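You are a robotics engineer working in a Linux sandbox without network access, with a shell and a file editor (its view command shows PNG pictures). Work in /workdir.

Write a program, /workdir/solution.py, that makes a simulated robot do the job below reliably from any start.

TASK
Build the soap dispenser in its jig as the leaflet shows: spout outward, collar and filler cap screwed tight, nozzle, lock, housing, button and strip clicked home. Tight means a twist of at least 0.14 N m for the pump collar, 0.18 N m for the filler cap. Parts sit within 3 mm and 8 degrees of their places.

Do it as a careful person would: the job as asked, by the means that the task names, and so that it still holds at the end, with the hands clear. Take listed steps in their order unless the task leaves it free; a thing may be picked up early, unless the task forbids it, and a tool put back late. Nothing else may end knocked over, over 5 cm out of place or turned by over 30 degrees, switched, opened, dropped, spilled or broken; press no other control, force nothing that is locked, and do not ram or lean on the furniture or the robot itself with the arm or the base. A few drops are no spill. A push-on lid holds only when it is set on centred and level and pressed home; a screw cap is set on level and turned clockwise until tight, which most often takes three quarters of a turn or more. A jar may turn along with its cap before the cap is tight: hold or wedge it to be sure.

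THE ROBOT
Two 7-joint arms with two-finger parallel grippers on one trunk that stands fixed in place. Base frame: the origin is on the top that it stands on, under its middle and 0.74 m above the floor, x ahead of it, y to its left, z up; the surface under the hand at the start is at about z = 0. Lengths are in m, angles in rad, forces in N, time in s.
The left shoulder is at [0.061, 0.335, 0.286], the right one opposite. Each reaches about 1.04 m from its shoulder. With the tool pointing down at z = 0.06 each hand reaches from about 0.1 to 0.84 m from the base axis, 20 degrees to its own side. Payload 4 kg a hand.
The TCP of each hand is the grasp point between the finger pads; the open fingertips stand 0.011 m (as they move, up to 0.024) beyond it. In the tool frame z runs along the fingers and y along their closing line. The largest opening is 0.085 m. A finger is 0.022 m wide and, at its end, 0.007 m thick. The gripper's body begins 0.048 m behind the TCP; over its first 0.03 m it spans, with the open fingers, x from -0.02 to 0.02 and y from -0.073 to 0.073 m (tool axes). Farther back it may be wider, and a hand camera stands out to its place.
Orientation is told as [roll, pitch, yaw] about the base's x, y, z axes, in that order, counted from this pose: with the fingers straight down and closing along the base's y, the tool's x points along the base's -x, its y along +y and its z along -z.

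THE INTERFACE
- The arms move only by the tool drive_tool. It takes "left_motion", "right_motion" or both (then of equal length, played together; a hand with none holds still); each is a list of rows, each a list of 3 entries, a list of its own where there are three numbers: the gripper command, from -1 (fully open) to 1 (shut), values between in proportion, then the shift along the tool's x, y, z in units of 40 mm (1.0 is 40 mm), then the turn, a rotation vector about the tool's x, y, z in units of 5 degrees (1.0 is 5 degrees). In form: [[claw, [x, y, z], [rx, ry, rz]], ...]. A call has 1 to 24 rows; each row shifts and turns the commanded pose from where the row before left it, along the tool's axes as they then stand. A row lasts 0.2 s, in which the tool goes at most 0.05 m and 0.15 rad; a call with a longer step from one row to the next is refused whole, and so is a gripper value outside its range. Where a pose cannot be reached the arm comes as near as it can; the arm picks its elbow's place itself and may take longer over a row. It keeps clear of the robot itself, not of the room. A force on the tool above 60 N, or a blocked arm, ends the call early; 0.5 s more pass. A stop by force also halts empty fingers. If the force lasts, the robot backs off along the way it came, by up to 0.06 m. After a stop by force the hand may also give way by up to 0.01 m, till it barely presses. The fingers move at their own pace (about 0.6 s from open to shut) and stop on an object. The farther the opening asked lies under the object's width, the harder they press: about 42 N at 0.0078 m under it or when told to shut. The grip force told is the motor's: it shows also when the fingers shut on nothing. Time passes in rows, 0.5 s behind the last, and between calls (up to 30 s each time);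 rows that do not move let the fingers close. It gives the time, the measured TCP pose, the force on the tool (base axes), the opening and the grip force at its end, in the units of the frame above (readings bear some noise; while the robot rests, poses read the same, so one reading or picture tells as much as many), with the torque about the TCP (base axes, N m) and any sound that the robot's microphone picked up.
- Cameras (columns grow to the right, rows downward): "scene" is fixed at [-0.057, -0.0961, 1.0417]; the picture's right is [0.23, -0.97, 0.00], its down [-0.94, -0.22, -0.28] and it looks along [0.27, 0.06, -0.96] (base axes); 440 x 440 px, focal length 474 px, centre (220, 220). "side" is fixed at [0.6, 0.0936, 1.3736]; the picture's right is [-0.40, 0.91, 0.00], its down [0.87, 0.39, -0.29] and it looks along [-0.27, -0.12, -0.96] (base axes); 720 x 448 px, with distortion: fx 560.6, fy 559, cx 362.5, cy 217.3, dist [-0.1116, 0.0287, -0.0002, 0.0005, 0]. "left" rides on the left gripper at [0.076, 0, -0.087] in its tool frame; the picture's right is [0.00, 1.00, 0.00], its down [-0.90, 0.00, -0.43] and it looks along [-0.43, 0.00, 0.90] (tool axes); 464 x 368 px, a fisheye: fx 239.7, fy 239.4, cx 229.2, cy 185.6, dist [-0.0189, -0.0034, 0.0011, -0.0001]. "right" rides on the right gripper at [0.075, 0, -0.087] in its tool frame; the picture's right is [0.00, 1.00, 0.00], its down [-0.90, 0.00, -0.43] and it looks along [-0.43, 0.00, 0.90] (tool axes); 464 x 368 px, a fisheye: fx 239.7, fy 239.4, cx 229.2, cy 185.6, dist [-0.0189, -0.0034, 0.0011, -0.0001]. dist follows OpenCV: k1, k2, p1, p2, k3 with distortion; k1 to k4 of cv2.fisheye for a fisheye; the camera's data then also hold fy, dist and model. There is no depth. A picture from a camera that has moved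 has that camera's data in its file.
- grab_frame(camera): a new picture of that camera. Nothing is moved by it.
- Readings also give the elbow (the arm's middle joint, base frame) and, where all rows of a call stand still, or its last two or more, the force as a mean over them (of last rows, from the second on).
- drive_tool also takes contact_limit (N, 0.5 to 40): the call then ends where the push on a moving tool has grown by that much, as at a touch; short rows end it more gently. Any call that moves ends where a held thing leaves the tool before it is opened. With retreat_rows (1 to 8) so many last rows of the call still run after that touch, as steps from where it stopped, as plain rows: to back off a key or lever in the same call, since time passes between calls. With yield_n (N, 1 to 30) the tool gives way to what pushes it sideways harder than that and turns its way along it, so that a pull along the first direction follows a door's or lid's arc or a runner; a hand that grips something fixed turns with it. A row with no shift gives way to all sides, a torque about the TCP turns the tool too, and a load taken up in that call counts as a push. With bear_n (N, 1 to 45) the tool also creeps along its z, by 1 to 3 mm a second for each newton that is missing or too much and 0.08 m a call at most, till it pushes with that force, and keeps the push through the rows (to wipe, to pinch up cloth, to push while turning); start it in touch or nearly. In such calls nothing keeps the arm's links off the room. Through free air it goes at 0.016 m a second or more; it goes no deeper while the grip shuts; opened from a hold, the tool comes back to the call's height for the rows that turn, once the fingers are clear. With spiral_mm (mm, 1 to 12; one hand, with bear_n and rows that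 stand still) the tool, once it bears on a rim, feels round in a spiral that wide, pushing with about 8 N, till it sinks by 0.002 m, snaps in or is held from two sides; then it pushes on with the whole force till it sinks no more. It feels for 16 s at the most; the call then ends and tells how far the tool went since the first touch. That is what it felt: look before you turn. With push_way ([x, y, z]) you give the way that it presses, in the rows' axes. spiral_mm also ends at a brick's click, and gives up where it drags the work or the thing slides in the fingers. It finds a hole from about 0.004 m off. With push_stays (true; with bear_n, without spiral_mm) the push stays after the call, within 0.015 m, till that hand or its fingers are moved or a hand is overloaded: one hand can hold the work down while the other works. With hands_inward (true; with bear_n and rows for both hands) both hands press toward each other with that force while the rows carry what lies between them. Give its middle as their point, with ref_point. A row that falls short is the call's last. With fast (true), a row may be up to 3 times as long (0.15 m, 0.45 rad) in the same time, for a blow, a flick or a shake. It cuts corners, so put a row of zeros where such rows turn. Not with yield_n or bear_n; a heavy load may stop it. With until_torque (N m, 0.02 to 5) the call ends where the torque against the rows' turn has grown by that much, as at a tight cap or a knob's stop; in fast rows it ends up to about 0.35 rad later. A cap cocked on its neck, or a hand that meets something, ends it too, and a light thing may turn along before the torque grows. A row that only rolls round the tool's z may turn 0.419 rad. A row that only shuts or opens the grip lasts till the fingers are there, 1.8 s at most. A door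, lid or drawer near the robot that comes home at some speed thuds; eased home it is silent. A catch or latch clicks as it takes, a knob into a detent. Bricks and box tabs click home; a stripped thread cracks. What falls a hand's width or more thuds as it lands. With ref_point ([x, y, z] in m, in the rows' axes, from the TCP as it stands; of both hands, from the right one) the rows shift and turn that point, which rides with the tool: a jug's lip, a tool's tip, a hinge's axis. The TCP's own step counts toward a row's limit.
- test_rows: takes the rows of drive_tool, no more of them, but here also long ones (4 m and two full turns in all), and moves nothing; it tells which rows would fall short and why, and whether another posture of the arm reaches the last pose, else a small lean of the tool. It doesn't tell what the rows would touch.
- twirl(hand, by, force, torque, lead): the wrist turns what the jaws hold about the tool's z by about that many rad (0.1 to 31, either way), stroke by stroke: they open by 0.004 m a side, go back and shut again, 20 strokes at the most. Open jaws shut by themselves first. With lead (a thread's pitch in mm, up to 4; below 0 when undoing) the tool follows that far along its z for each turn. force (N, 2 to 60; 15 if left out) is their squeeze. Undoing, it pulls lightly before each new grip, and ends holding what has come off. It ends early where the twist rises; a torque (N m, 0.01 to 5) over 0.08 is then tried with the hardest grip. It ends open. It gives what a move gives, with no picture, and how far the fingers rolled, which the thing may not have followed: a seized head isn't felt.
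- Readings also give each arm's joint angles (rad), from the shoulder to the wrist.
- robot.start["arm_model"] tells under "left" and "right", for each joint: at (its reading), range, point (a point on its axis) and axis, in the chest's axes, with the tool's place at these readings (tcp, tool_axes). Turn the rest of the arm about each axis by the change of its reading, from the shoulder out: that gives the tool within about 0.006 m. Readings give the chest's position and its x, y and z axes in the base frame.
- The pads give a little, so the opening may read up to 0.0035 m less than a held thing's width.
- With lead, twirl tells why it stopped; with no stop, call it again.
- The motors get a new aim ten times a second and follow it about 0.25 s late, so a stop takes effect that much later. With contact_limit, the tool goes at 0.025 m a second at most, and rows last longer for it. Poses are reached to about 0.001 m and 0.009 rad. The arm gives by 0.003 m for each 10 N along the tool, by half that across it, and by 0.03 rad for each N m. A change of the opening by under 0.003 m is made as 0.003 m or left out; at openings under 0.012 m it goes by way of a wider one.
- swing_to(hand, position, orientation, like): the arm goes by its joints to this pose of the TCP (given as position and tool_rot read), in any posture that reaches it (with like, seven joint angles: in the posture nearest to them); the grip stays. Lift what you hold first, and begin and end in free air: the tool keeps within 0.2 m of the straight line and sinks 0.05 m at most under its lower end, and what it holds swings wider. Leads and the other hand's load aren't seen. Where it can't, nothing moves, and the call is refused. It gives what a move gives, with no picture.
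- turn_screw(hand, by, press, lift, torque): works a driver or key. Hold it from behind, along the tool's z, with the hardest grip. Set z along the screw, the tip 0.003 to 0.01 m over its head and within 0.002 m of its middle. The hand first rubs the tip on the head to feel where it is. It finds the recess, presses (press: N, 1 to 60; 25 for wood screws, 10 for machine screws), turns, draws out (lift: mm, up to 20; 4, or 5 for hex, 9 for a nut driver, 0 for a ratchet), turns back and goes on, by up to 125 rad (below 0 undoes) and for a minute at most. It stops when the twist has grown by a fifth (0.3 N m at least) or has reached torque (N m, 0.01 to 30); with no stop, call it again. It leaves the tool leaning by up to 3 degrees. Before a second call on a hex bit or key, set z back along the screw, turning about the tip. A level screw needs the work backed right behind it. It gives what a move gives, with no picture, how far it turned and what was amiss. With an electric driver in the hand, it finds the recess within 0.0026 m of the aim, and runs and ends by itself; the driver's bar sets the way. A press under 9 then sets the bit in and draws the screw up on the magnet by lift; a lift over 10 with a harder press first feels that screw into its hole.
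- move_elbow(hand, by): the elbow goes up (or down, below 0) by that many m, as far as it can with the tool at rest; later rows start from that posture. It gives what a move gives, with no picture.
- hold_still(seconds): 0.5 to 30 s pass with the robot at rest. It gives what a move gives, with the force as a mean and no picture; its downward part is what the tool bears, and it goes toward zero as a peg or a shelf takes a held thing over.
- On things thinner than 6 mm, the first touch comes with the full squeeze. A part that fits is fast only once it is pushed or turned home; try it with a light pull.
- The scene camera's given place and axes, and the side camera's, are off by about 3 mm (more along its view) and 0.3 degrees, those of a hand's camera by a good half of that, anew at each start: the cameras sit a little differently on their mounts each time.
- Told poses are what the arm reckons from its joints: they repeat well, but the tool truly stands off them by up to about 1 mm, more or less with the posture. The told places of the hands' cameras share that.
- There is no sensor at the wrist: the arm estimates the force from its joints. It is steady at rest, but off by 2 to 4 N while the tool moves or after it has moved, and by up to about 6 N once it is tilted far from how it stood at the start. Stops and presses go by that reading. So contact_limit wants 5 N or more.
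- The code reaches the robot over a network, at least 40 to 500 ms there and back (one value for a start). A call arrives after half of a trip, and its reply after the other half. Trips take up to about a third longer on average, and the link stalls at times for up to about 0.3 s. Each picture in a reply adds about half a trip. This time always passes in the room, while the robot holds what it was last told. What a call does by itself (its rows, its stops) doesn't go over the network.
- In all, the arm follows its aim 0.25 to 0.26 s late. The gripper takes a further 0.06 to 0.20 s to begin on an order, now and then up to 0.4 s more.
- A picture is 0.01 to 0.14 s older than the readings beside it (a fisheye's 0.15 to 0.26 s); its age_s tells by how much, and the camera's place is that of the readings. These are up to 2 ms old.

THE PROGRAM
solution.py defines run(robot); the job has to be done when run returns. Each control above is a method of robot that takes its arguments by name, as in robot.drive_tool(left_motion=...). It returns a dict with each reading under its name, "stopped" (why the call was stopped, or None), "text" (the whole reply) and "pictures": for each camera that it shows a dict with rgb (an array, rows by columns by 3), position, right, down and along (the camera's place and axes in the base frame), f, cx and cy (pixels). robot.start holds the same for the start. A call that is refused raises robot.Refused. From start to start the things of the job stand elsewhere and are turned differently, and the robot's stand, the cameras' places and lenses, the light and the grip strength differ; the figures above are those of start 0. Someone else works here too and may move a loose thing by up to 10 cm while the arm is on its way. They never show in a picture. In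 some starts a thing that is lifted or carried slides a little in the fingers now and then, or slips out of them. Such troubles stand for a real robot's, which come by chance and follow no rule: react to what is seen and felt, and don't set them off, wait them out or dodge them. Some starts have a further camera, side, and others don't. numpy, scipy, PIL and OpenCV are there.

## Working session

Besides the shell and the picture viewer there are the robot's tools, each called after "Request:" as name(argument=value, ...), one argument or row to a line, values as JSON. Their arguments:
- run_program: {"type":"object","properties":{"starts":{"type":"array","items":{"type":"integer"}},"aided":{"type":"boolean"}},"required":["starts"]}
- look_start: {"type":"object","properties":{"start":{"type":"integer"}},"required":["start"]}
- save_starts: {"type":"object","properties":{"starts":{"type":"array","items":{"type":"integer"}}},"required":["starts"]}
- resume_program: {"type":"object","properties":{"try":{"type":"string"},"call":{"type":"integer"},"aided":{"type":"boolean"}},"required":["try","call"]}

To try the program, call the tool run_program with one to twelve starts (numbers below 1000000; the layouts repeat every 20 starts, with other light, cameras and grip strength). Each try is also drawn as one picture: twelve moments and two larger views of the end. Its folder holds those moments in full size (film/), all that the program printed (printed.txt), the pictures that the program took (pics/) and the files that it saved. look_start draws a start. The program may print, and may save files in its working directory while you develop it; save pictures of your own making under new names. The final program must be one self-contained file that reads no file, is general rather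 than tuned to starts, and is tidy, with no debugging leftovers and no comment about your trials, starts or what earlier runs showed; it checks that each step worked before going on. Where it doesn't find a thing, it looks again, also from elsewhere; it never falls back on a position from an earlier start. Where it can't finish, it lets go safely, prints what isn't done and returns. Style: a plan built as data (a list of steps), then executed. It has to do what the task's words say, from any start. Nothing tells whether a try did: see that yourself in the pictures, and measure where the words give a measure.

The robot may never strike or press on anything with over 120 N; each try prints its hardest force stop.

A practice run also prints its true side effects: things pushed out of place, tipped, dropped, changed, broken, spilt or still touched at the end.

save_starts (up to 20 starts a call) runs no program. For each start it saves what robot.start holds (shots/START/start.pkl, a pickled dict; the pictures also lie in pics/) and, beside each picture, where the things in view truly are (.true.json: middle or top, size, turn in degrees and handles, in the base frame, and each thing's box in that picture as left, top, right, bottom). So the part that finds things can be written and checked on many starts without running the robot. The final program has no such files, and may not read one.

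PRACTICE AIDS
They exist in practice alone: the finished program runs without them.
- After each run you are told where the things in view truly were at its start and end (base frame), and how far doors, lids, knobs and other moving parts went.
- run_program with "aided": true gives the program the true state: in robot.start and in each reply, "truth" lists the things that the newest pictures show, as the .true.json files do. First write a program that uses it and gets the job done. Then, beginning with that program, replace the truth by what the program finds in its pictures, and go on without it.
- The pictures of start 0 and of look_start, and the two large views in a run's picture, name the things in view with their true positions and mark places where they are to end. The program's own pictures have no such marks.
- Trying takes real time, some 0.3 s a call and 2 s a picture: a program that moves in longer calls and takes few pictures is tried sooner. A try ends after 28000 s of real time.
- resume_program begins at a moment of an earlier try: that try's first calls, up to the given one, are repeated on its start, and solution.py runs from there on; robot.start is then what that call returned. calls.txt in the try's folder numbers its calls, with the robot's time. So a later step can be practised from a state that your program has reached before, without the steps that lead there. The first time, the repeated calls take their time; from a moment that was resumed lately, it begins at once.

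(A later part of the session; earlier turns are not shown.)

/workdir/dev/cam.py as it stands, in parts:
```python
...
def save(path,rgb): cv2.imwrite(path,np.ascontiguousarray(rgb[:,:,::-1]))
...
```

Request:
run_program(
  starts=[400,401,402,403,404,405,406,407,408,409,410,411],
  aided=false,
)

```text
start 400: the program ran to its end; ended at 2250 s after 1154 calls; force stops 0; side effects: none; picture: runs/031_start400/film.png
truly, at the start (base frame, m): pump body middle [0.218, -0.02, 0.02], turned -31.0 degrees; check valve middle [0.219, 0.149, 0.011], turned -120.0 degrees; pump spring middle [0.464, 0.053, 0.011], turned -167.0 degrees; blue piston middle [0.46, 0.148, 0.02], turned 69.0 degrees; tank seal middle [0.286, -0.347, 0.005], turned -14.0 degrees; soap tank middle [0.394, -0.316, 0.028], turned 88.0 degrees; filler sieve middle [0.135, -0.109, 0.011], turned 161.0 degrees; pump collar middle [0.242, 0.051, 0.007], turned -132.0 degrees; soap nozzle middle [0.371, 0.204, 0.006], turned 105.0 degrees; lock barrel middle [0.311, 0.231, 0.009], turned 124.0 degrees; pump housing middle [0.303, 0.305, 0.024], turned -139.0 degrees; push button middle [0.521, 0.17, 0.008], turned -31.0 degrees; filler cap middle [0.292, -0.29, 0.009], turned 78.0 degrees; front strip middle [0.194, -0.316, 0.006], turned -49.0 degrees; leaflet middle [0.641, -0.152, 0.133], turned -90.0 degrees; back plate middle [0.366, -0.07, 0.024], turned -90.0 degrees
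truly, at the end (base frame, m): pump body middle [0.366, 0.001, 0.034], turned 0.0 degrees; check valve middle [0.366, 0.001, 0.029], turned -122.0 degrees; pump spring middle [0.366, 0.001, 0.033], turned -120.0 degrees; blue piston middle [0.366, 0.0, 0.063], turned 71.0 degrees; tank seal middle [0.366, -0.059, 0.019], turned -13.0 degrees; soap tank middle [0.366, -0.102, 0.052], turned -89.0 degrees; filler sieve middle [0.367, -0.143, 0.077], turned 55.0 degrees; pump collar middle [0.366, 0.001, 0.05], turned -131.0 degrees; soap nozzle middle [0.365, 0.049, 0.027], turned -89.0 degrees; lock barrel middle [0.367, -0.182, 0.03], turned 102.0 degrees; pump housing middle [0.366, 0.001, 0.038], turned -180.0 degrees; push button middle [0.366, 0.0, 0.08], turned -31.0 degrees; filler cap middle [0.367, -0.143, 0.081], turned -113.0 degrees; front strip middle [0.366, -0.079, 0.07], turned -89.0 degrees; pressure gauge middle [0.396, -0.51, 0.026], turned -90.0 degrees
pump spring: it seems to have shifted in the fingers
soap tank: it seems to have shifted in the fingers
front strip: it slipped in the fingers
front strip: there is no clear way for the left hand
front strip: there is no clear way for the left hand
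front strip: there is no clear way for the left hand
filler sieve: it slipped in the fingers
The dispenser is built.

start 401: the program ran to its end; ended at 1790 s after 980 calls; force stops 0; side effects: none; picture: runs/031_start401/film.png
truly, at the start (base frame, m): pump body middle [0.266, 0.341, 0.02], turned -52.0 degrees; check valve middle [0.257, -0.079, 0.011], turned 90.0 degrees; pump spring middle [0.308, 0.055, 0.011], turned -13.0 degrees; blue piston middle [0.29, 0.27, 0.02], turned 24.0 degrees; tank seal middle [0.515, -0.363, 0.005], turned -66.0 degrees; soap tank middle [0.485, -0.258, 0.028], turned 171.0 degrees; filler sieve middle [0.342, -0.227, 0.011], turned -23.0 degrees; pump collar middle [0.519, 0.023, 0.007], turned -77.0 degrees; soap nozzle middle [0.323, 0.318, 0.006], turned 168.0 degrees; lock barrel middle [0.279, -0.187, 0.009], turned -111.0 degrees; pump housing middle [0.498, 0.236, 0.024], turned -99.0 degrees; push button middle [0.546, 0.106, 0.008], turned -172.0 degrees; filler cap middle [0.276, -0.017, 0.009], turned 2.0 degrees; front strip middle [0.526, -0.082, 0.006], turned 133.0 degrees; back plate middle [0.416, -0.02, 0.024], turned -90.0 degrees; leaflet middle [0.691, 0.007, 0.133], turned -92.0 degrees
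truly, at the end (base frame, m): pump body middle [0.415, 0.05, 0.034], turned -90.0 degrees; check valve middle [0.416, 0.05, 0.029], turned 90.0 degrees; pump spring middle [0.416, 0.05, 0.033], turned -16.0 degrees; blue piston middle [0.416, 0.05, 0.063], turned 30.0 degrees; tank seal middle [0.416, -0.009, 0.019], turned -60.0 degrees; soap tank middle [0.416, -0.052, 0.052], turned -90.0 degrees; filler sieve middle [0.416, -0.093, 0.077], turned -17.0 degrees; pump collar middle [0.415, 0.05, 0.05], turned -77.0 degrees; soap nozzle middle [0.415, 0.099, 0.027], turned -90.0 degrees; lock barrel middle [0.417, -0.132, 0.03], turned -16.0 degrees; pump housing middle [0.416, 0.051, 0.038], turned -90.0 degrees; push button middle [0.416, 0.05, 0.08], turned 143.0 degrees; filler cap middle [0.416, -0.093, 0.081], turned 179.0 degrees; front strip middle [0.416, -0.029, 0.07], turned 90.0 degrees; pressure gauge middle [0.446, -0.46, 0.026], turned -90.0 degrees; hose tail middle [0.346, -0.435, 0.02], turned -90.0 degrees
pump body: it seems to have shifted in the fingers
pump spring: the fingers did not close on it as expected
blue piston: it slipped in the fingers
The dispenser is built.

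start 402: the program ran to its end; ended at 3491 s after 1586 calls; force stops 0; side effects: none; picture: runs/031_start402/film.png
truly, at the start (base frame, m): pump body middle [0.094, 0.029, 0.02], turned -169.0 degrees; check valve middle [0.167, 0.164, 0.011], turned 108.0 degrees; pump spring middle [0.367, 0.208, 0.011], turned -35.0 degrees; blue piston middle [0.237, -0.165, 0.02], turned -79.0 degrees; tank seal middle [0.437, -0.21, 0.005], turned 117.0 degrees; soap tank middle [0.211, 0.02, 0.028], turned 39.0 degrees; filler sieve middle [0.173, -0.207, 0.011], turned 175.0 degrees; pump collar middle [0.19, 0.266, 0.007], turned 28.0 degrees; soap nozzle middle [0.211, 0.173, 0.006], turned 52.0 degrees; lock barrel middle [0.477, 0.011, 0.009], turned -55.0 degrees; pump housing middle [0.547, 0.26, 0.024], turned -55.0 degrees; push button middle [0.408, 0.339, 0.008], turned 80.0 degrees; filler cap middle [0.47, -0.101, 0.009], turned -88.0 degrees; front strip middle [0.403, -0.288, 0.006], turned -135.0 degrees; leaflet middle [0.64, -0.02, 0.133], turned -90.0 degrees; pressure gauge middle [0.396, -0.46, 0.026], turned -90.0 degrees
truly, at the end (base frame, m): pump body middle [0.094, 0.029, 0.02], turned -169.0 degrees; check valve middle [0.167, 0.164, 0.011], turned 108.0 degrees; pump spring middle [0.367, 0.208, 0.011], turned -35.0 degrees; blue piston middle [0.237, -0.165, 0.02], turned -79.0 degrees; tank seal middle [0.367, -0.009, 0.019], turned 125.0 degrees; soap tank middle [0.211, 0.02, 0.028], turned 39.0 degrees; filler sieve middle [0.173, -0.207, 0.011], turned 175.0 degrees; pump collar middle [0.19, 0.266, 0.007], turned 28.0 degrees; soap nozzle middle [0.43, 0.101, 0.013], turned 70.0 degrees; lock barrel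 middle [0.367, -0.132, 0.031], turned -88.0 degrees; pump housing middle [0.547, 0.26, 0.024], turned -55.0 degrees; push button middle [0.408, 0.339, 0.008], turned 80.0 degrees; filler cap middle [0.47, -0.101, 0.009], turned -88.0 degrees; front strip middle [0.403, -0.288, 0.006], turned -135.0 degrees; pressure gauge middle [0.396, -0.46, 0.026], turned -90.0 degrees
tank seal: it slipped in the fingers
tank seal: it is nowhere to be seen
tank seal: it is nowhere to be seen
tank seal: it is nowhere to be seen
tank seal: it is nowhere to be seen
tank seal: it is nowhere to be seen
soap nozzle: it slipped in the fingers
soap nozzle: the fingers cannot get at it
soap nozzle: the fingers cannot get at it
soap nozzle: the fingers cannot get at it
soap nozzle: the fingers cannot get at it
soap nozzle: the fingers cannot get at it
soap nozzle: the fingers cannot get at it
soap nozzle: the fingers cannot get at it
soap nozzle: the fingers cannot get at it
soap nozzle: the fingers cannot get at it
soap nozzle: the fingers cannot get at it
soap nozzle: the fingers cannot get at it
Not done: soap nozzle, pump body, check valve, pump spring, blue piston, pump collar, pump housing, push button, soap tank, front strip, filler sieve, filler cap

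start 403: the program ran to its end; ended at 2079 s after 911 calls; force stops 0; side effects: none; picture: runs/031_start403/film.png
truly, at the start (base frame, m): pump body middle [0.273, 0.165, 0.02], turned -104.0 degrees; check valve middle [0.44, -0.106, 0.011], turned 67.0 degrees; pump spring middle [0.454, 0.125, 0.011], turned -45.0 degrees; blue piston middle [0.51, -0.103, 0.02], turned 27.0 degrees; tank seal middle [0.155, -0.24, 0.005], turned -44.0 degrees; soap tank middle [0.287, -0.34, 0.028], turned 55.0 degrees; filler sieve middle [0.188, -0.184, 0.011], turned 19.0 degrees; pump collar middle [0.278, 0.241, 0.007], turned 80.0 degrees; soap nozzle middle [0.497, 0.177, 0.006], turned -120.0 degrees; lock barrel middle [0.492, -0.194, 0.009], turned 156.0 degrees; pump housing middle [0.351, 0.164, 0.024], turned 70.0 degrees; push button middle [0.144, 0.252, 0.008], turned 91.0 degrees; filler cap middle [0.155, -0.077, 0.009], turned -167.0 degrees; front strip middle [0.398, -0.421, 0.006], turned -149.0 degrees; leaflet middle [0.643, -0.095, 0.133], turned -91.0 degrees; back plate middle [0.366, -0.07, 0.024], turned -90.0 degrees
truly, at the end (base frame, m): pump body middle [0.365, 0.001, 0.034], turned -180.0 degrees; check valve middle [0.365, 0.001, 0.029], turned 153.0 degrees; pump spring middle [0.366, 0.001, 0.033], turned -54.0 degrees; blue piston middle [0.365, 0.0, 0.063], turned 38.0 degrees; tank seal middle [0.366, -0.059, 0.019], turned -53.0 degrees; soap tank middle [0.365, -0.102, 0.052], turned -90.0 degrees; filler sieve middle [0.365, -0.142, 0.077], turned 16.0 degrees; pump collar middle [0.365, 0.001, 0.05], turned 80.0 degrees; soap nozzle middle [0.365, 0.049, 0.027], turned -89.0 degrees; lock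 barrel middle [0.366, -0.182, 0.03], turned 78.0 degrees; pump housing middle [0.366, 0.001, 0.038], turned 90.0 degrees; push button middle [0.365, 0.0, 0.08], turned 91.0 degrees; filler cap middle [0.366, -0.143, 0.081], turned 0.0 degrees; front strip middle [0.365, -0.079, 0.07], turned -90.0 degrees; pressure gauge middle [0.396, -0.51, 0.026], turned -90.0 degrees
tank seal: it slipped in the fingers
front strip: the fingers did not close on it as expected
The dispenser is built.

start 404: the program ran to its end; ended at 1701 s after 887 calls; force stops 0; side effects: none; picture: runs/031_start404/film.png
truly, at the start (base frame, m): pump body middle [0.47, 0.311, 0.02], turned -127.0 degrees; check valve middle [0.365, 0.298, 0.011], turned -87.0 degrees; pump spring middle [0.501, 0.007, 0.011], turned -75.0 degrees; blue piston middle [0.229, 0.384, 0.02], turned 109.0 degrees; tank seal middle [0.154, 0.012, 0.005], turned -84.0 degrees; soap tank middle [0.241, 0.033, 0.028], turned 104.0 degrees; filler sieve middle [0.307, -0.139, 0.011], turned 93.0 degrees; pump collar middle [0.334, 0.348, 0.007], turned 93.0 degrees; soap nozzle middle [0.543, 0.277, 0.006], turned 45.0 degrees; lock barrel middle [0.372, -0.131, 0.009], turned -116.0 degrees; pump housing middle [0.547, 0.153, 0.024], turned 24.0 degrees; push button middle [0.173, 0.289, 0.008], turned 88.0 degrees; filler cap middle [0.276, 0.167, 0.009], turned -107.0 degrees; front strip middle [0.539, -0.183, 0.006], turned 11.0 degrees; back plate middle [0.416, 0.08, 0.024], turned -90.0 degrees; leaflet middle [0.699, 0.064, 0.133], turned -89.0 degrees
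truly, at the end (base frame, m): pump body middle [0.415, 0.15, 0.034], turned -180.0 degrees; check valve middle [0.415, 0.151, 0.029], turned -82.0 degrees; pump spring middle [0.416, 0.15, 0.033], turned -75.0 degrees; blue piston middle [0.415, 0.15, 0.063], turned 81.0 degrees; tank seal middle [0.416, 0.091, 0.019], turned -126.0 degrees; soap tank middle [0.416, 0.048, 0.052], turned -89.0 degrees; filler sieve middle [0.416, 0.008, 0.077], turned 92.0 degrees; pump collar middle [0.415, 0.15, 0.05], turned 92.0 degrees; soap nozzle middle [0.415, 0.199, 0.027], turned -90.0 degrees; lock barrel middle [0.416, -0.032, 0.03], turned -121.0 degrees; pump housing middle [0.416, 0.151, 0.038], turned 0.0 degrees; push button middle [0.415, 0.15, 0.08], turned 133.0 degrees; filler cap middle [0.416, 0.007, 0.081], turned 60.0 degrees; front strip middle [0.416, 0.071, 0.07], turned 90.0 degrees; pressure gauge middle [0.446, -0.36, 0.026], turned -90.0 degrees; hose tail middle [0.346, -0.393, 0.02], turned -90.0 degrees
The dispenser is built.

start 405: the program ran to its end; ended at 2402 s after 1146 calls; force stops 0; side effects: none; picture: runs/031_start405/film.png
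truly, at the start (base frame, m): pump body middle [0.369, 0.371, 0.02], turned -65.0 degrees; check valve middle [0.171, 0.061, 0.011], turned -47.0 degrees; pump spring middle [0.155, -0.009, 0.011], turned -87.0 degrees; blue piston middle [0.365, 0.311, 0.02], turned 50.0 degrees; tank seal middle [0.106, 0.133, 0.005], turned 83.0 degrees; soap tank middle [0.212, -0.274, 0.028], turned -54.0 degrees; filler sieve middle [0.07, -0.196, 0.011], turned 148.0 degrees; pump collar middle [0.055, 0.131, 0.007], turned 59.0 degrees; soap nozzle middle [0.163, 0.157, 0.006], turned -128.0 degrees; lock barrel middle [0.142, -0.052, 0.009], turned -159.0 degrees; pump housing middle [0.16, 0.273, 0.024], turned 19.0 degrees; push button middle [0.225, 0.393, 0.008], turned 99.0 degrees; filler cap middle [0.061, -0.072, 0.009], turned -179.0 degrees; front strip middle [0.095, -0.139, 0.006], turned -13.0 degrees; leaflet middle [0.48, -0.081, 0.133], turned -103.0 degrees; back plate middle [0.266, 0.03, 0.024], turned -90.0 degrees
truly, at the end (base frame, m): pump body middle [0.265, 0.101, 0.034], turned -90.0 degrees; check valve middle [0.266, 0.1, 0.029], turned -50.0 degrees; pump spring middle [0.266, 0.101, 0.033], turned -49.0 degrees; blue piston middle [0.265, 0.1, 0.063], turned 51.0 degrees; tank seal middle [0.266, 0.04, 0.019], turned 21.0 degrees; soap tank middle [0.266, -0.002, 0.052], turned -90.0 degrees; filler sieve middle [0.266, -0.043, 0.077], turned -179.0 degrees; soap nozzle middle [0.265, 0.149, 0.028], turned -89.0 degrees; lock barrel middle [0.266, -0.083, 0.03], turned -33.0 degrees; pump housing middle [0.266, 0.101, 0.038], turned 0.0 degrees; push button middle [0.265, 0.1, 0.08], turned 113.0 degrees; filler cap middle [0.266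, -0.043, 0.081], turned -62.0 degrees; front strip middle [0.266, 0.021, 0.07], turned 91.0 degrees; pressure gauge middle [0.296, -0.41, 0.026], turned -90.0 degrees
tank seal: it slipped in the fingers
lock barrel: it slipped in the fingers
pump body: it seems to have shifted in the fingers
The dispenser is built.

start 406: the program ran to its end; ended at 2125 s after 1063 calls; force stops 0; side effects: none; picture: runs/031_start406/film.png
truly, at the start (base frame, m): pump body middle [0.36, 0.014, 0.02], turned -86.0 degrees; check valve middle [0.346, 0.302, 0.011], turned -75.0 degrees; pump spring middle [0.101, 0.219, 0.011], turned -81.0 degrees; blue piston middle [0.29, -0.234, 0.02], turned 45.0 degrees; tank seal middle [0.174, -0.231, 0.005], turned -63.0 degrees; soap tank middle [0.346, -0.347, 0.028], turned 68.0 degrees; filler sieve middle [0.073, -0.114, 0.011], turned -117.0 degrees; pump collar middle [0.166, 0.177, 0.007], turned -56.0 degrees; soap nozzle middle [0.293, 0.261, 0.006], turned -19.0 degrees; lock barrel middle [0.266, 0.183, 0.009], turned -69.0 degrees; pump housing middle [0.137, -0.014, 0.024], turned 159.0 degrees; push button middle [0.081, 0.143, 0.008], turned -66.0 degrees; filler cap middle [0.112, -0.251, 0.009], turned 149.0 degrees; front strip middle [0.364, -0.173, 0.006], turned -31.0 degrees; leaflet middle [0.529, -0.06, 0.133], turned -87.0 degrees; back plate middle [0.266, -0.02, 0.024], turned -90.0 degrees
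truly, at the end (base frame, m): pump body middle [0.265, 0.051, 0.034], turned -90.0 degrees; check valve middle [0.265, 0.05, 0.029], turned -79.0 degrees; pump spring middle [0.265, 0.051, 0.033], turned -24.0 degrees; blue piston middle [0.265, 0.051, 0.063], turned 45.0 degrees; tank seal middle [0.266, -0.009, 0.019], turned 23.0 degrees; soap tank middle [0.266, -0.052, 0.052], turned -89.0 degrees; filler sieve middle [0.267, -0.093, 0.077], turned 164.0 degrees; pump collar middle [0.265, 0.051, 0.05], turned -55.0 degrees; soap nozzle middle [0.265, 0.099, 0.027], turned -89.0 degrees; lock barrel middle [0.267, -0.132, 0.03], turned 89.0 degrees; pump housing middle [0.266, 0.051, 0.038], turned 90.0 degrees; push button middle [0.265, 0.051, 0.08], turned -96.0 degrees; filler cap middle [0.267, -0.093, 0.081], turned -42.0 degrees; front strip middle [0.266, -0.029, 0.07], turned -89.0 degrees; pressure gauge middle [0.296, -0.46, 0.026], turned -90.0 degrees
tank seal: it slipped in the fingers
pump spring: the fingers did not close on it as expected
soap tank: it seems to have shifted in the fingers
The dispenser is built.

start 407: the program ran to its end; ended at 1356 s after 764 calls; force stops 0; side effects: none; picture: runs/031_start407/film.png
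truly, at the start (base frame, m): pump body middle [0.366, 0.23, 0.02], turned -120.0 degrees; check valve middle [0.339, 0.086, 0.011], turned 73.0 degrees; pump spring middle [0.457, 0.282, 0.011], turned 167.0 degrees; blue piston middle [0.538, 0.184, 0.02], turned -126.0 degrees; tank seal middle [0.528, -0.162, 0.005], turned 149.0 degrees; soap tank middle [0.484, -0.286, 0.028], turned -1.0 degrees; filler sieve middle [0.259, -0.267, 0.011], turned -64.0 degrees; pump collar middle [0.512, 0.271, 0.007], turned 120.0 degrees; soap nozzle middle [0.254, 0.187, 0.006], turned -22.0 degrees; lock barrel middle [0.547, 0.028, 0.009], turned -62.0 degrees; pump housing middle [0.342, 0.305, 0.024], turned 81.0 degrees; push button middle [0.534, 0.34, 0.008], turned 31.0 degrees; filler cap middle [0.242, -0.106, 0.009], turned -89.0 degrees; front strip middle [0.286, -0.195, 0.006], turned 70.0 degrees; back plate middle [0.416, 0.03, 0.024], turned -90.0 degrees; pressure gauge middle [0.446, -0.41, 0.026], turned -90.0 degrees
truly, at the end (base frame, m): pump body middle [0.415, 0.1, 0.034], turned -90.0 degrees; check valve middle [0.415, 0.099, 0.029], turned 70.0 degrees; pump spring middle [0.415, 0.099, 0.033], turned 160.0 degrees; blue piston middle [0.415, 0.1, 0.063], turned -121.0 degrees; tank seal middle [0.416, 0.04, 0.019], turned 152.0 degrees; soap tank middle [0.415, -0.002, 0.052], turned -90.0 degrees; filler sieve middle [0.416, -0.043, 0.077], turned -61.0 degrees; pump collar middle [0.415, 0.1, 0.05], turned 121.0 degrees; soap nozzle middle [0.415, 0.149, 0.027], turned -89.0 degrees; lock barrel middle [0.416, -0.083, 0.03], turned -103.0 degrees; pump housing middle [0.415, 0.1, 0.038], turned 90.0 degrees; push button middle [0.415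, 0.1, 0.08], turned 31.0 degrees; filler cap middle [0.416, -0.043, 0.081], turned 79.0 degrees; front strip middle [0.415, 0.02, 0.07], turned 90.0 degrees; pressure gauge middle [0.446, -0.41, 0.026], turned -90.0 degrees; hose tail middle [0.346, -0.385, 0.02], turned -90.0 degrees
The dispenser is built.

start 408: the program ran to its end; ended at 1640 s after 899 calls; force stops 0; side effects: none; picture: runs/031_start408/film.png
truly, at the start (base frame, m): pump body middle [0.079, 0.241, 0.02], turned 80.0 degrees; check valve middle [0.406, 0.131, 0.011], turned 158.0 degrees; pump spring middle [0.227, -0.048, 0.011], turned -117.0 degrees; blue piston middle [0.445, 0.078, 0.02], turned 67.0 degrees; tank seal middle [0.438, -0.144, 0.005], turned 96.0 degrees; soap tank middle [0.147, -0.105, 0.028], turned 69.0 degrees; filler sieve middle [0.051, -0.224, 0.011], turned 113.0 degrees; pump collar middle [0.221, 0.231, 0.007], turned 20.0 degrees; soap nozzle middle [0.32, 0.2, 0.006], turned -32.0 degrees; lock barrel middle [0.453, -0.232, 0.009], turned 0.0 degrees; pump housing middle [0.1, 0.036, 0.024], turned 7.0 degrees; push button middle [0.365, 0.277, 0.008], turned -80.0 degrees; filler cap middle [0.315, -0.321, 0.009], turned -110.0 degrees; front strip middle [0.433, -0.047, 0.006], turned -162.0 degrees; leaflet middle [0.587, 0.013, 0.133], turned -90.0 degrees; pressure gauge middle [0.346, -0.46, 0.026], turned -90.0 degrees
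truly, at the end (base frame, m): pump body middle [0.315, 0.05, 0.034], turned -180.0 degrees; check valve middle [0.316, 0.05, 0.029], turned 157.0 degrees; pump spring middle [0.316, 0.05, 0.033], turned -125.0 degrees; blue piston middle [0.316, 0.05, 0.063], turned 62.0 degrees; tank seal middle [0.316, -0.009, 0.019], turned 94.0 degrees; soap tank middle [0.316, -0.052, 0.052], turned -90.0 degrees; filler sieve middle [0.316, -0.092, 0.077], turned 162.0 degrees; pump collar middle [0.315, 0.05, 0.05], turned 18.0 degrees; soap nozzle middle [0.315, 0.099, 0.027], turned -90.0 degrees; lock barrel middle [0.316, -0.132, 0.03], turned 114.0 degrees; pump housing middle [0.316, 0.051, 0.038], turned 0.0 degrees; push button middle [0.316, 0.05, 0.08], turned -80.0 degrees; filler cap middle [0.316, -0.093, 0.081], turned 58.0 degrees; front strip middle [0.316, -0.029, 0.07], turned -89.0 degrees; pressure gauge middle [0.346, -0.46, 0.026], turned -90.0 degrees
The dispenser is built.

start 409: the program ran to its end; ended at 1559 s after 889 calls; force stops 0; side effects: none; picture: runs/031_start409/film.png
truly, at the start (base frame, m): pump body middle [0.075, 0.123, 0.02], turned 84.0 degrees; check valve middle [0.166, 0.095, 0.011], turned -4.0 degrees; pump spring middle [0.159, 0.3, 0.011], turned -122.0 degrees; blue piston middle [0.169, -0.189, 0.02], turned -163.0 degrees; tank seal middle [0.413, 0.07, 0.005], turned -62.0 degrees; soap tank middle [0.233, -0.281, 0.028], turned -51.0 degrees; filler sieve middle [0.412, -0.106, 0.011], turned 103.0 degrees; pump collar middle [0.12, 0.044, 0.007], turned 145.0 degrees; soap nozzle middle [0.263, 0.277, 0.006], turned 117.0 degrees; lock barrel middle [0.177, -0.073, 0.009], turned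 95.0 degrees; pump housing middle [0.417, 0.261, 0.024], turned 100.0 degrees; push button middle [0.303, 0.37, 0.008], turned -115.0 degrees; filler cap middle [0.414, 0.009, 0.009], turned -157.0 degrees; front strip middle [0.139, -0.14, 0.006], turned -174.0 degrees; leaflet middle [0.576, -0.028, 0.133], turned -93.0 degrees; pressure gauge middle [0.346, -0.41, 0.026], turned -90.0 degrees
truly, at the end (base frame, m): pump body middle [0.315, 0.1, 0.034], turned 91.0 degrees; check valve middle [0.315, 0.1, 0.029], turned -13.0 degrees; pump spring middle [0.316, 0.1, 0.033], turned -87.0 degrees; blue piston middle [0.316, 0.1, 0.063], turned -180.0 degrees; tank seal middle [0.316, 0.04, 0.019], turned -59.0 degrees; soap tank middle [0.316, -0.003, 0.052], turned -89.0 degrees; filler sieve middle [0.317, -0.044, 0.077], turned 104.0 degrees; pump collar middle [0.315, 0.1, 0.05], turned 144.0 degrees; soap nozzle middle [0.316, 0.149, 0.028], turned -91.0 degrees; lock barrel middle [0.317, -0.083, 0.03], turned 3.0 degrees; pump housing middle [0.316, 0.1, 0.038], turned 90.0 degrees; push button middle [0.316, 0.1, 0.08], turned -129.0 degrees; filler cap middle [0.317, -0.044, 0.081], turned -33.0 degrees; front strip middle [0.316, 0.02, 0.07], turned -90.0 degrees; pressure gauge middle [0.346, -0.41, 0.026], turned -90.0 degrees
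tank seal: the fingers did not close on it as expected
The dispenser is built.

start 410: the program ran to its end; ended at 1559 s after 806 calls; force stops 0; side effects: none; picture: runs/031_start410/film.png
truly, at the start (base frame, m): pump body middle [0.396, 0.254, 0.02], turned -6.0 degrees; check valve middle [0.279, 0.013, 0.011], turned 70.0 degrees; pump spring middle [0.491, 0.351, 0.011], turned -69.0 degrees; blue piston middle [0.49, 0.275, 0.02], turned -79.0 degrees; tank seal middle [0.345, -0.18, 0.005], turned 68.0 degrees; soap tank middle [0.463, -0.29, 0.028], turned -18.0 degrees; filler sieve middle [0.35, -0.01, 0.011], turned 11.0 degrees; pump collar middle [0.318, 0.333, 0.007], turned 102.0 degrees; soap nozzle middle [0.197, 0.199, 0.006], turned -174.0 degrees; lock barrel middle [0.289, 0.149, 0.009], turned 95.0 degrees; pump housing middle [0.526, 0.042, 0.024], turned -176.0 degrees; push button middle [0.435, 0.408, 0.008], turned -38.0 degrees; filler cap middle [0.192, 0.003, 0.009], turned -140.0 degrees; front strip middle [0.53, -0.112, 0.006], turned -103.0 degrees; back plate middle [0.416, 0.03, 0.024], turned -90.0 degrees; leaflet middle [0.669, 0.096, 0.133], turned -90.0 degrees
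truly, at the end (base frame, m): pump body middle [0.415, 0.1, 0.034], turned 0.0 degrees; check valve middle [0.415, 0.1, 0.029], turned 74.0 degrees; pump spring middle [0.416, 0.1, 0.033], turned -68.0 degrees; blue piston middle [0.416, 0.1, 0.063], turned -80.0 degrees; tank seal middle [0.416, 0.04, 0.019], turned 66.0 degrees; soap tank middle [0.416, -0.003, 0.052], turned -90.0 degrees; filler sieve middle [0.416, -0.044, 0.077], turned 99.0 degrees; pump collar middle [0.415, 0.1, 0.05], turned 102.0 degrees; soap nozzle middle [0.415, 0.148, 0.027], turned -88.0 degrees; lock barrel middle [0.416, -0.083, 0.031], turned -72.0 degrees; pump housing middle [0.416, 0.1, 0.038], turned -180.0 degrees; push button middle [0.416, 0.1, 0.08], turned -39.0 degrees; filler cap middle [0.416, -0.044, 0.081], turned 27.0 degrees; front strip middle [0.416, 0.019, 0.07], turned -90.0 degrees; pressure gauge middle [0.446, -0.41, 0.026], turned -90.0 degrees; hose tail middle [0.346, -0.385, 0.02], turned -90.0 degrees
The dispenser is built.

start 411: the program ran to its end; ended at 1981 s after 925 calls; force stops 0; side effects: none; picture: runs/031_start411/film.png
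truly, at the start (base frame, m): pump body middle [0.276, 0.229, 0.02], turned -58.0 degrees; check valve middle [0.551, -0.072, 0.011], turned -115.0 degrees; pump spring middle [0.238, 0.085, 0.011], turned 165.0 degrees; blue piston middle [0.182, 0.016, 0.02], turned 23.0 degrees; tank seal middle [0.548, 0.058, 0.005], turned 8.0 degrees; soap tank middle [0.105, -0.188, 0.028], turned -7.0 degrees; filler sieve middle [0.449, -0.265, 0.011], turned -11.0 degrees; pump collar middle [0.265, 0.16, 0.007], turned 37.0 degrees; soap nozzle middle [0.18, 0.279, 0.006], turned -46.0 degrees; lock barrel middle [0.419, -0.211, 0.009], turned 8.0 degrees; pump housing middle [0.467, 0.347, 0.024], turned 27.0 degrees; push button middle [0.307, 0.318, 0.008], turned -83.0 degrees; filler cap middle [0.63, -0.218, 0.009], turned -17.0 degrees; front strip middle [0.378, -0.285, 0.006], turned -3.0 degrees; back plate middle [0.416, -0.02, 0.024], turned -90.0 degrees; pressure gauge middle [0.446, -0.46, 0.026], turned -90.0 degrees
truly, at the end (base frame, m): pump body middle [0.415, 0.051, 0.034], turned -90.0 degrees; check valve middle [0.415, 0.051, 0.029], turned -127.0 degrees; pump spring middle [0.416, 0.051, 0.033], turned 158.0 degrees; blue piston middle [0.415, 0.051, 0.063], turned 26.0 degrees; tank seal middle [0.416, -0.009, 0.019], turned -53.0 degrees; soap tank middle [0.416, -0.052, 0.052], turned -90.0 degrees; filler sieve middle [0.415, -0.093, 0.077], turned -13.0 degrees; pump collar middle [0.415, 0.051, 0.05], turned 33.0 degrees; soap nozzle middle [0.415, 0.099, 0.027], turned -88.0 degrees; lock barrel middle [0.416, -0.133, 0.03], turned 16.0 degrees; pump housing middle [0.415, 0.05, 0.038], turned 0.0 degrees; push button middle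 [0.415, 0.051, 0.08], turned -84.0 degrees; filler cap middle [0.416, -0.093, 0.081], turned 149.0 degrees; front strip middle [0.415, -0.029, 0.07], turned 90.0 degrees; pressure gauge middle [0.446, -0.46, 0.026], turned -90.0 degrees; hose tail middle [0.346, -0.435, 0.02], turned -90.0 degrees
front strip: it seems to have shifted in the fingers
The dispenser is built.
```

View /workdir/runs/031_start402/film.png

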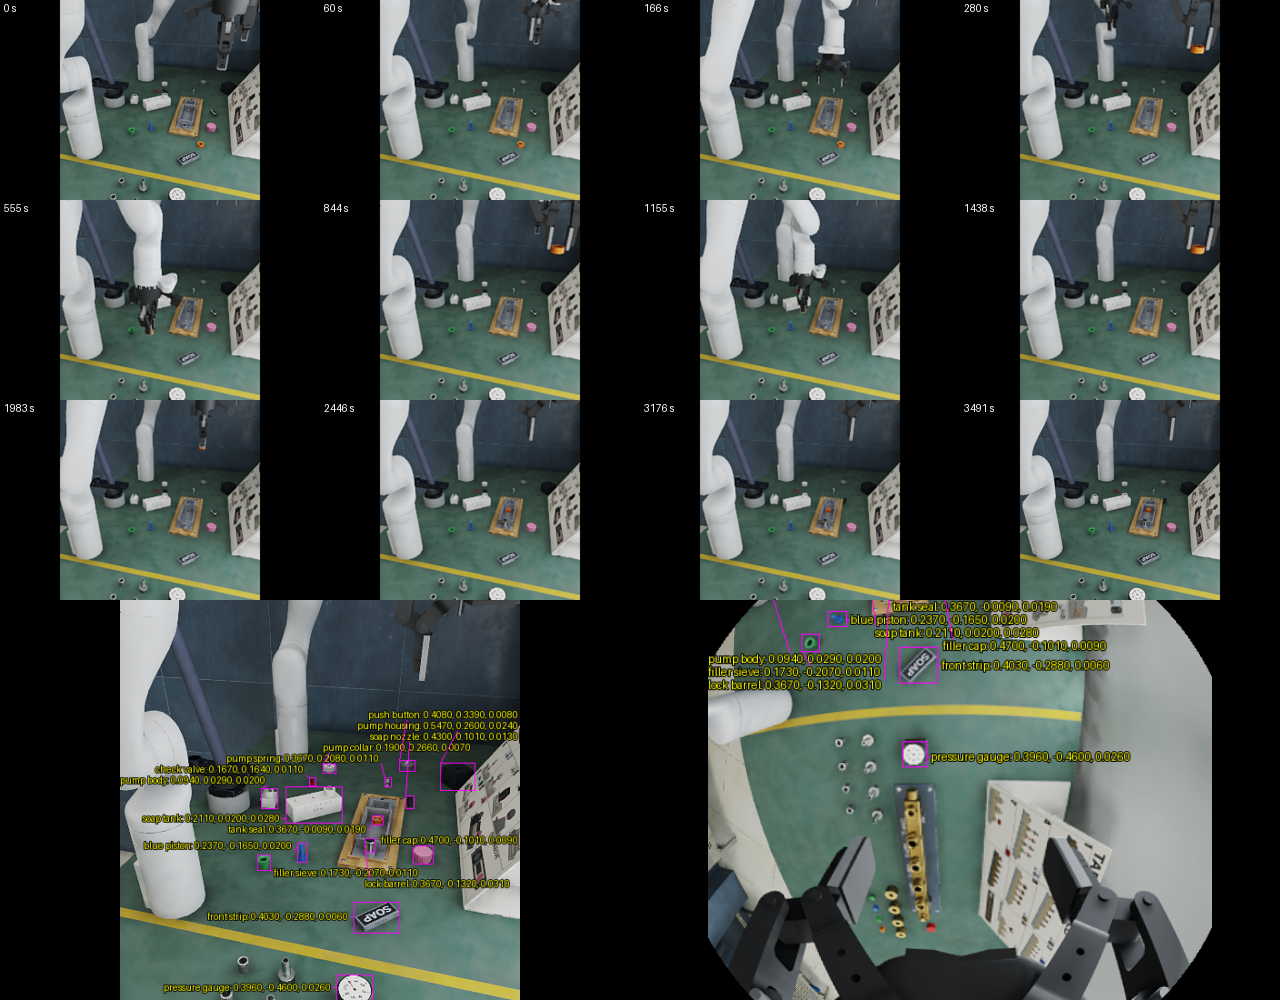

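```bash
cd /workdir; ls runs/031_start402 runs/031_start402/pics | head -20; ls runs/031_start402/pics | wc -l; grep -n -i "left the tool\|slip" runs/031_start402/calls.txt | cut -c1-200; head -5 runs/031_start402/calls.txt | cut -c1-250; cat dev/hooks.py; cat /tmp/c1.py
```

```text
runs/031_start402:
calls.txt
film
film.png
pics
printed.txt
solution.py

runs/031_start402/pics:
000_left.json
000_left.png
000_right.json
000_right.png
000_scene.json
000_scene.png
000_side.json
000_side.png
009_right.json
009_right.png
013_right.json
702
1 2.2 s drive_tool
2 3.6 s drive_tool
3 6.8 s swing_to
4 11.8 s swing_to
5 17.9 s swing_to


import pickle, time
np.set_printoptions(suppress=True,linewidth=220)
LOG=open('log.txt','a'); TRUTH={}; NOW={'t':0,'n':0,'pics':0}; SHOTS=[]; HELD=[]
def log(*a):
    print('%d/%d/%.0f'%(NOW['n'],NOW['pics'],NOW['t']),*[np.round(x,3 if abs(x).max()<1 else 2) if isinstance(x,np.ndarray) else (round(float(x),4) if isinstance(x,float) else x) for x in a],file=LOG,flush=True)
def error(part,pose):
    t=TRUTH.get(part.name)
    if t is None: return ''
    return 'ERR %s tilt %s/%.0f yaw %.0f'%(np.round((pose(part.shape.middle)-t['centre'])/MM,1),t['tilt'],np.arccos(np.clip(pose.R[2,2],-1,1))/DEG,wrap(pose.yaw-(t['yaw']+90)*DEG,2*np.pi/(part.ways or 360))/DEG)
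_call=Rig.call
def call(self,control,**k):
    r=_call(self,control,**k); NOW['n']+=1; NOW['t']=r.get('t',NOW['t'])
    if control=='grab_frame':
        NOW['pics']+=1; TRUTH.clear()
        for t in r.get('truth',[]): TRUTH[t['name']]=t
        a=self.arms[k['camera']]; SHOTS.append((NOW['n'],k['camera'],a.pose.p,a.pose.R,a.width,a.mount.p,a.mount.R,a.load and (a.load.part.name,a.load.pose.p,a.load.pose.R),r.get('truth')))
        pickle.dump(SHOTS,open('shots.pkl','wb'))
    elif control!='test_rows':
        for a in self.arms.values():
            if a.load: HELD.append((NOW['n'],NOW['t'],control,a.hand,a.load.part.name,a.pose.p,a.pose.R,a.width,a.force,a.load.pose.p,a.load.pose.R,a.joints,a.reading('gripper_force'),next((t for t in r.get('truth',[]) if t['name']==a.load.part.name),None)))
        if 'left the tool' in r['text'] or NOW['n']%20==0: pickle.dump(HELD,open('held.pkl','wb'))
        e=' | '.join(l for l in r['text'].split('\n') if l and not l.startswith(('t:','left_','right_','chest','left joints','right joints','hardest press','stops so far')))
        if e: log('   >',control,e[:200])
    return r
Rig.call=call
BENCHES=[]
_li,_lf=Locator.__init__,Locator.fits
def li(self,spotters,bench,part): self.bench=bench; _li(self,spotters,bench,part)
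def lf(self,place):
    bench,part,spotters=self.bench,self.part,self.spotters
    BENCHES.append(dict(pic=NOW['pics'],n=len(spotters),part=part.name,place=place,board=(bench.board.p,bench.board.R),plate=(bench.plate.p,bench.plate.R),leaflet=bench.leaflet and (bench.leaflet.p,bench.leaflet.R),
        loose={q.name:(P.p,P.R) for q,P in bench.loose.items()},seated=[q.name for q in bench.seated],views=[s.view.number for s in spotters],record=RECORD[-1]))
    pickle.dump(BENCHES,open('benches.pkl','wb'))
    return _lf(self,place)
Locator.__init__,Locator.fits=li,lf
_look=Arm.look
def look(self):
    v=_look(self); v.number=NOW['pics']; return v
Arm.look=look
RECORD=[[]]
_js=Scout.jig_spotters
def jig_spotters(self):
    RECORD.append([v.number for v in self.record]); return _js(self)
Scout.jig_spotters=jig_spotters
exec(open('/workdir/dev/case.py').read())
for a in sys.argv[1:]:
    d,pic=a.split(':'); r=Run(d); c=next(c for c in cases(d) if c['pic']==int(pic)); B=bench_of(c); part=PARTS[c['part']]
    sp=spotters_of(r,c,B); F=locate(sp,B,part,c['place']); P=F[0][1]; B.note(part,P); print(B.loose[part].p-P.p); P=B.loose[part]
    print(a,part.name,'rel',(P.p-B.board.p)/MM,'abs',P.p,'tilt',P.tilt/DEG,'axes z',P.R[2])
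    pl=Planner(Mover(FakeRig,B))
    room=pl.mover.room('left',but=part); print('  gap',room.gap(P(part.shape.points))/MM,[(o.name,round(Room(o.shape.blocks(B.loose[o])).gap(P(part.shape.points))/MM)) for o in pl.neighbours(part)])
    ps=list(pinches(part,P)); print('  pinches',len(ps),'with hold',sum(p[3] is not None for p in ps),'righting',sum(p[3] is not None and p[0]<8 for p in ps))
    from collections import Counter
    print('  ',Counter((round(p[2].width/MM),round(180-p[1].tilt/DEG),p[0]<8,p[3] is not None) for p in ps))
    tk=list(pl.takes(part,P,SIDES)); print('  takes',len(tk),Counter((round(t[1].load.width/MM),t[1].hand,round(180-t[1].tool.tilt/DEG),round(t[0])) for t in tk))
    t0=time.time(); print('  ',describe(pl.choose(part,seat_of(B,part),SIDES)),time.time()-t0)
```

```bash
cd /workdir && ls runs/031_start402/film; sed -n 60,125p runs/031_start402/calls.txt | tr '\n' ';'; ls runs/031_start402/pics/*.png | sed 's/.*\///' | tr '\n' ' ' | cut -c1-6000
```

```text
00_0s.png
01_60s.png
02_166s.png
03_280s.png
04_555s.png
05_844s.png
06_1155s.png
07_1438s.png
08_1983s.png
09_2446s.png
10_3176s.png
11_3491s.png
60 126.1 s hold_still;61 126.2 s grab_frame;62 131.4 s swing_to;63 132.5 s hold_still;64 132.6 s grab_frame;65 137.6 s drive_tool;66 149.1 s swing_to;67 149.9 s drive_tool;68 153.7 s swing_to;69 154.5 s swing_to;70 155.6 s hold_still;71 155.7 s grab_frame;72 165.6 s swing_to;73 166.7 s hold_still;74 166.8 s grab_frame;75 179.4 s swing_to;76 180.2 s drive_tool;77 181.4 s hold_still;78 181.5 s grab_frame;79 183.1 s drive_tool;80 183.3 s test_rows;81 184.5 s drive_tool;82 187.5 s drive_tool;83 189.1 s drive_tool;84 190.2 s hold_still;85 191.4 s hold_still;86 194.0 s drive_tool;87 194.7 s test_rows;88 196.2 s drive_tool;89 197.3 s hold_still;90 197.4 s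 grab_frame;91 198.4 s drive_tool;92 203.1 s swing_to;93 204.2 s hold_still;94 204.3 s grab_frame;95 211.1 s swing_to;96 212.1 s drive_tool;97 213.2 s hold_still;98 213.4 s grab_frame;99 214.6 s drive_tool;100 221.4 s swing_to;101 222.4 s drive_tool;102 223.6 s hold_still;103 223.8 s grab_frame;104 225.0 s drive_tool;105 231.8 s swing_to;106 232.9 s drive_tool;107 234.0 s hold_still;108 234.1 s grab_frame;109 235.6 s drive_tool;110 243.1 s swing_to;111 244.2 s hold_still;112 244.3 s grab_frame;113 244.5 s test_rows;114 246.9 s drive_tool;115 248.0 s hold_still;116 248.1 s grab_frame;117 251.4 s swing_to;118 252.6 s hold_still;119 252.7 s grab_frame;120 252.9 s test_rows;121 255.7 s drive_tool;122 256.8 s hold_still;123 256.9 s grab_frame;124 264.9 s swing_to;125 270.0 s swing_to;000_left.png 000_right.png 000_scene.png 000_side.png 009_right.png 013_right.png 017_right.png 022_right.png 028_left.png 032_left.png 036_left.png 041_left.png 049_right.png 053_right.png 057_right.png 061_right.png 070_left.png 074_left.png 078_left.png 082_left.png 090_right.png 094_right.png 099_right.png 1002_right.png 1005_right.png 1010_right.png 1015_right.png 1020_right.png 1026_right.png 1030_right.png 1033_right.png 1038_right.png 1042_left.png 1046_left.png 1049_left.png 1053_left.png 1058_right.png 1063_right.png 1068_right.png 1072_right.png 1075_right.png 1078_right.png 1081_right.png 1086_right.png 1089_right.png 1093_right.png 1097_left.png 1101_left.png 1104_left.png 1108_left.png 1113_right.png 1118_right.png 1123_right.png 1129_right.png 112_right.png 1135_right.png 1140_right.png 1144_right.png 1148_right.png 1151_right.png 1155_right.png 1159_left.png 1163_left.png 1166_left.png 1170_left.png 1174_left.png 117_right.png 1181_left.png 1188_left.png 1194_left.png 1209_right.png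 1212_right.png 1217_right.png 121_right.png 1242_right.png 1249_right.png 1256_right.png 1262_right.png 127_right.png 1280_right.png 1283_right.png 1288_left.png 1314_left.png 1321_left.png 1331_left.png 1337_right.png 133_right.png 1340_right.png 1346_left.png 1351_left.png 1356_left.png 1363_right.png 1366_right.png 1371_left.png 1376_left.png 1381_left.png 138_right.png 1390_right.png 1394_right.png 1399_left.png 1404_left.png 1409_left.png 1418_right.png 1421_right.png 1426_left.png 142_right.png 1431_left.png 1436_left.png 1446_right.png 1449_right.png 1454_left.png 1459_left.png 145_right.png 1464_left.png 1473_right.png 1476_right.png 1481_left.png 1486_left.png 1491_left.png 149_right.png 1501_right.png 1504_right.png 1509_left.png 1514_left.png 1519_left.png 1528_right.png 1531_right.png 1536_left.png 1541_left.png 1546_left.png 154_left.png 1556_right.png 1559_right.png 1564_left.png 1569_left.png 1574_left.png 1583_right.png 1586_right.png 158_left.png 1591_left.png 1596_left.png 1601_left.png 1610_right.png 1614_right.png 1619_left.png 1624_left.png 1629_left.png 162_left.png 1638_right.png 1641_right.png 1646_left.png 1651_left.png 1656_left.png 166_left.png 172_right.png 178_right.png 183_right.png 188_right.png 191_right.png 195_right.png 198_right.png 202_right.png 206_right.png 210_right.png 215_left.png 219_left.png 222_left.png 226_left.png 232_right.png 237_right.png 243_right.png 248_right.png 251_right.png 255_right.png 260_right.png 264_right.png 267_right.png 271_right.png 276_left.png 280_left.png 283_left.png 287_left.png 293_right.png 296_right.png 299_right.png 304_right.png 310_right.png 315_right.png 321_right.png 325_right.png 329_right.png 333_right.png 337_left.png 341_left.png 345_left.png 349_left.png 354_right.png 359_right.png 365_right.png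 369_right.png 372_right.png 376_right.png 379_right.png 383_right.png 386_right.png 390_right.png 395_left.png 399_left.png 402_left.png 406_left.png 411_right.png 417_right.png 422_right.png 427_right.png 432_right.png 438_right.png 442_right.png 446_right.png 449_right.png 453_right.png 458_left.png 462_left.png 465_left.png 469_left.png 474_right.png 477_right.png 481_right.png 486_right.png 491_right.png 496_right.png 503_right.png 507_right.png 510_right.png 514_right.png 518_left.png 522_left.png 525_left.png 530_left.png 535_right.png 540_right.png 545_right.png 549_right.png 553_right.png 556_right.png 559_right.png 563_right.png 566_right.png 570_right.png 574_left.png 578_left.png 581_left.png 586_left.png 591_right.png 594_right.png 598_right.png 603_right.png 609_right.png 614_right.png 618_right.png 622_right.png 625_right.png 629_right.png 633_left.png 637_left.png 640_left.png 644_left.png 650_right.png 653_right.png 656_right.png 661_right.png 664_right.png 667_right.png 673_right.png 677_right.png 680_right.png 684_right.png 689_left.png 693_left.png 696_left.png 700_left.png 705_right.png 710_right.png 715_right.png 720_right.png 723_right.png 726_right.png 729_right.png 733_right.png 736_right.png 740_right.png 744_left.png 748_left.png 751_left.png 755_left.png 761_right.png 766_right.png 771_right.png 776_right.png 779_right.png 783_right.png 787_right.png 791_right.png 794_right.png 798_right.png 803_left.png 807_left.png 810_left.png 814_left.png 819_right.png 824_right.png 829_right.png 834_right.png 839_right.png 845_right.png 851_right.png 855_right.png 858_right.png 862_right.png 866_left.png 870_left.png 873_left.png 877_left.png 882_right.png 887_right.png 893_right.png 897_right.png 900_right.png 903_right.png 906_right.png 910_right.png 913_right.png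 917_right.png 921_left.png 925_left.png 928_left.png 932_left.png 938_right.png 943_right.png 948_right.png 953_right.png 958_right.png 963_right.png 967_right.png 971_right.png 974_right.png 978_right.png 983_left.png 987_left.png 990_left.png 994_left.png 999_right.png 
```

```bash
cd /workdir && cat > /tmp/sheet2.py <<'E'
import sys
from PIL import Image, ImageDraw
d=sys.argv[1]; names=sys.argv[3:]; cols=int(sys.argv[2])
ims=[Image.open(f'runs/{d}/{n}.png').convert('RGB') for n in names]
w=max(i.width for i in ims); h=max(i.height for i in ims)
S=Image.new('RGB',(w*cols,h*((len(ims)+cols-1)//cols)))
for k,(i,n) in enumerate(zip(ims,names)):
    S.paste(i,(k%cols*w,k//cols*h)); ImageDraw.Draw(S).text((k%cols*w+3,k//cols*h+3),n,fill='yellow')
S.save('/tmp/sheet.png'); print(S.size)
E
python3 /tmp/sheet2.py 031_start402 3 pics/078_left pics/082_left pics/090_right pics/094_right pics/099_right pics/154_left pics/215_left pics/994_left pics/1181_left; cat runs/031_start402/pics/082_left.json | head -30
```

```text
(1392, 1104)
{"position": [0.3981, 0.0485, 0.1988], "right": [0.9057, -0.4238, 0.0024], "down": [-0.3838, -0.8178, 0.4288], "along": [-0.1798, -0.3894, -0.9034], "f": 239.7, "cx": 229.2, "cy": 185.6, "fy": 239.4, "dist": [-0.0189, -0.0034, 0.0011, -0.0001], "model": "fisheye", "age_s": 0.222}
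```

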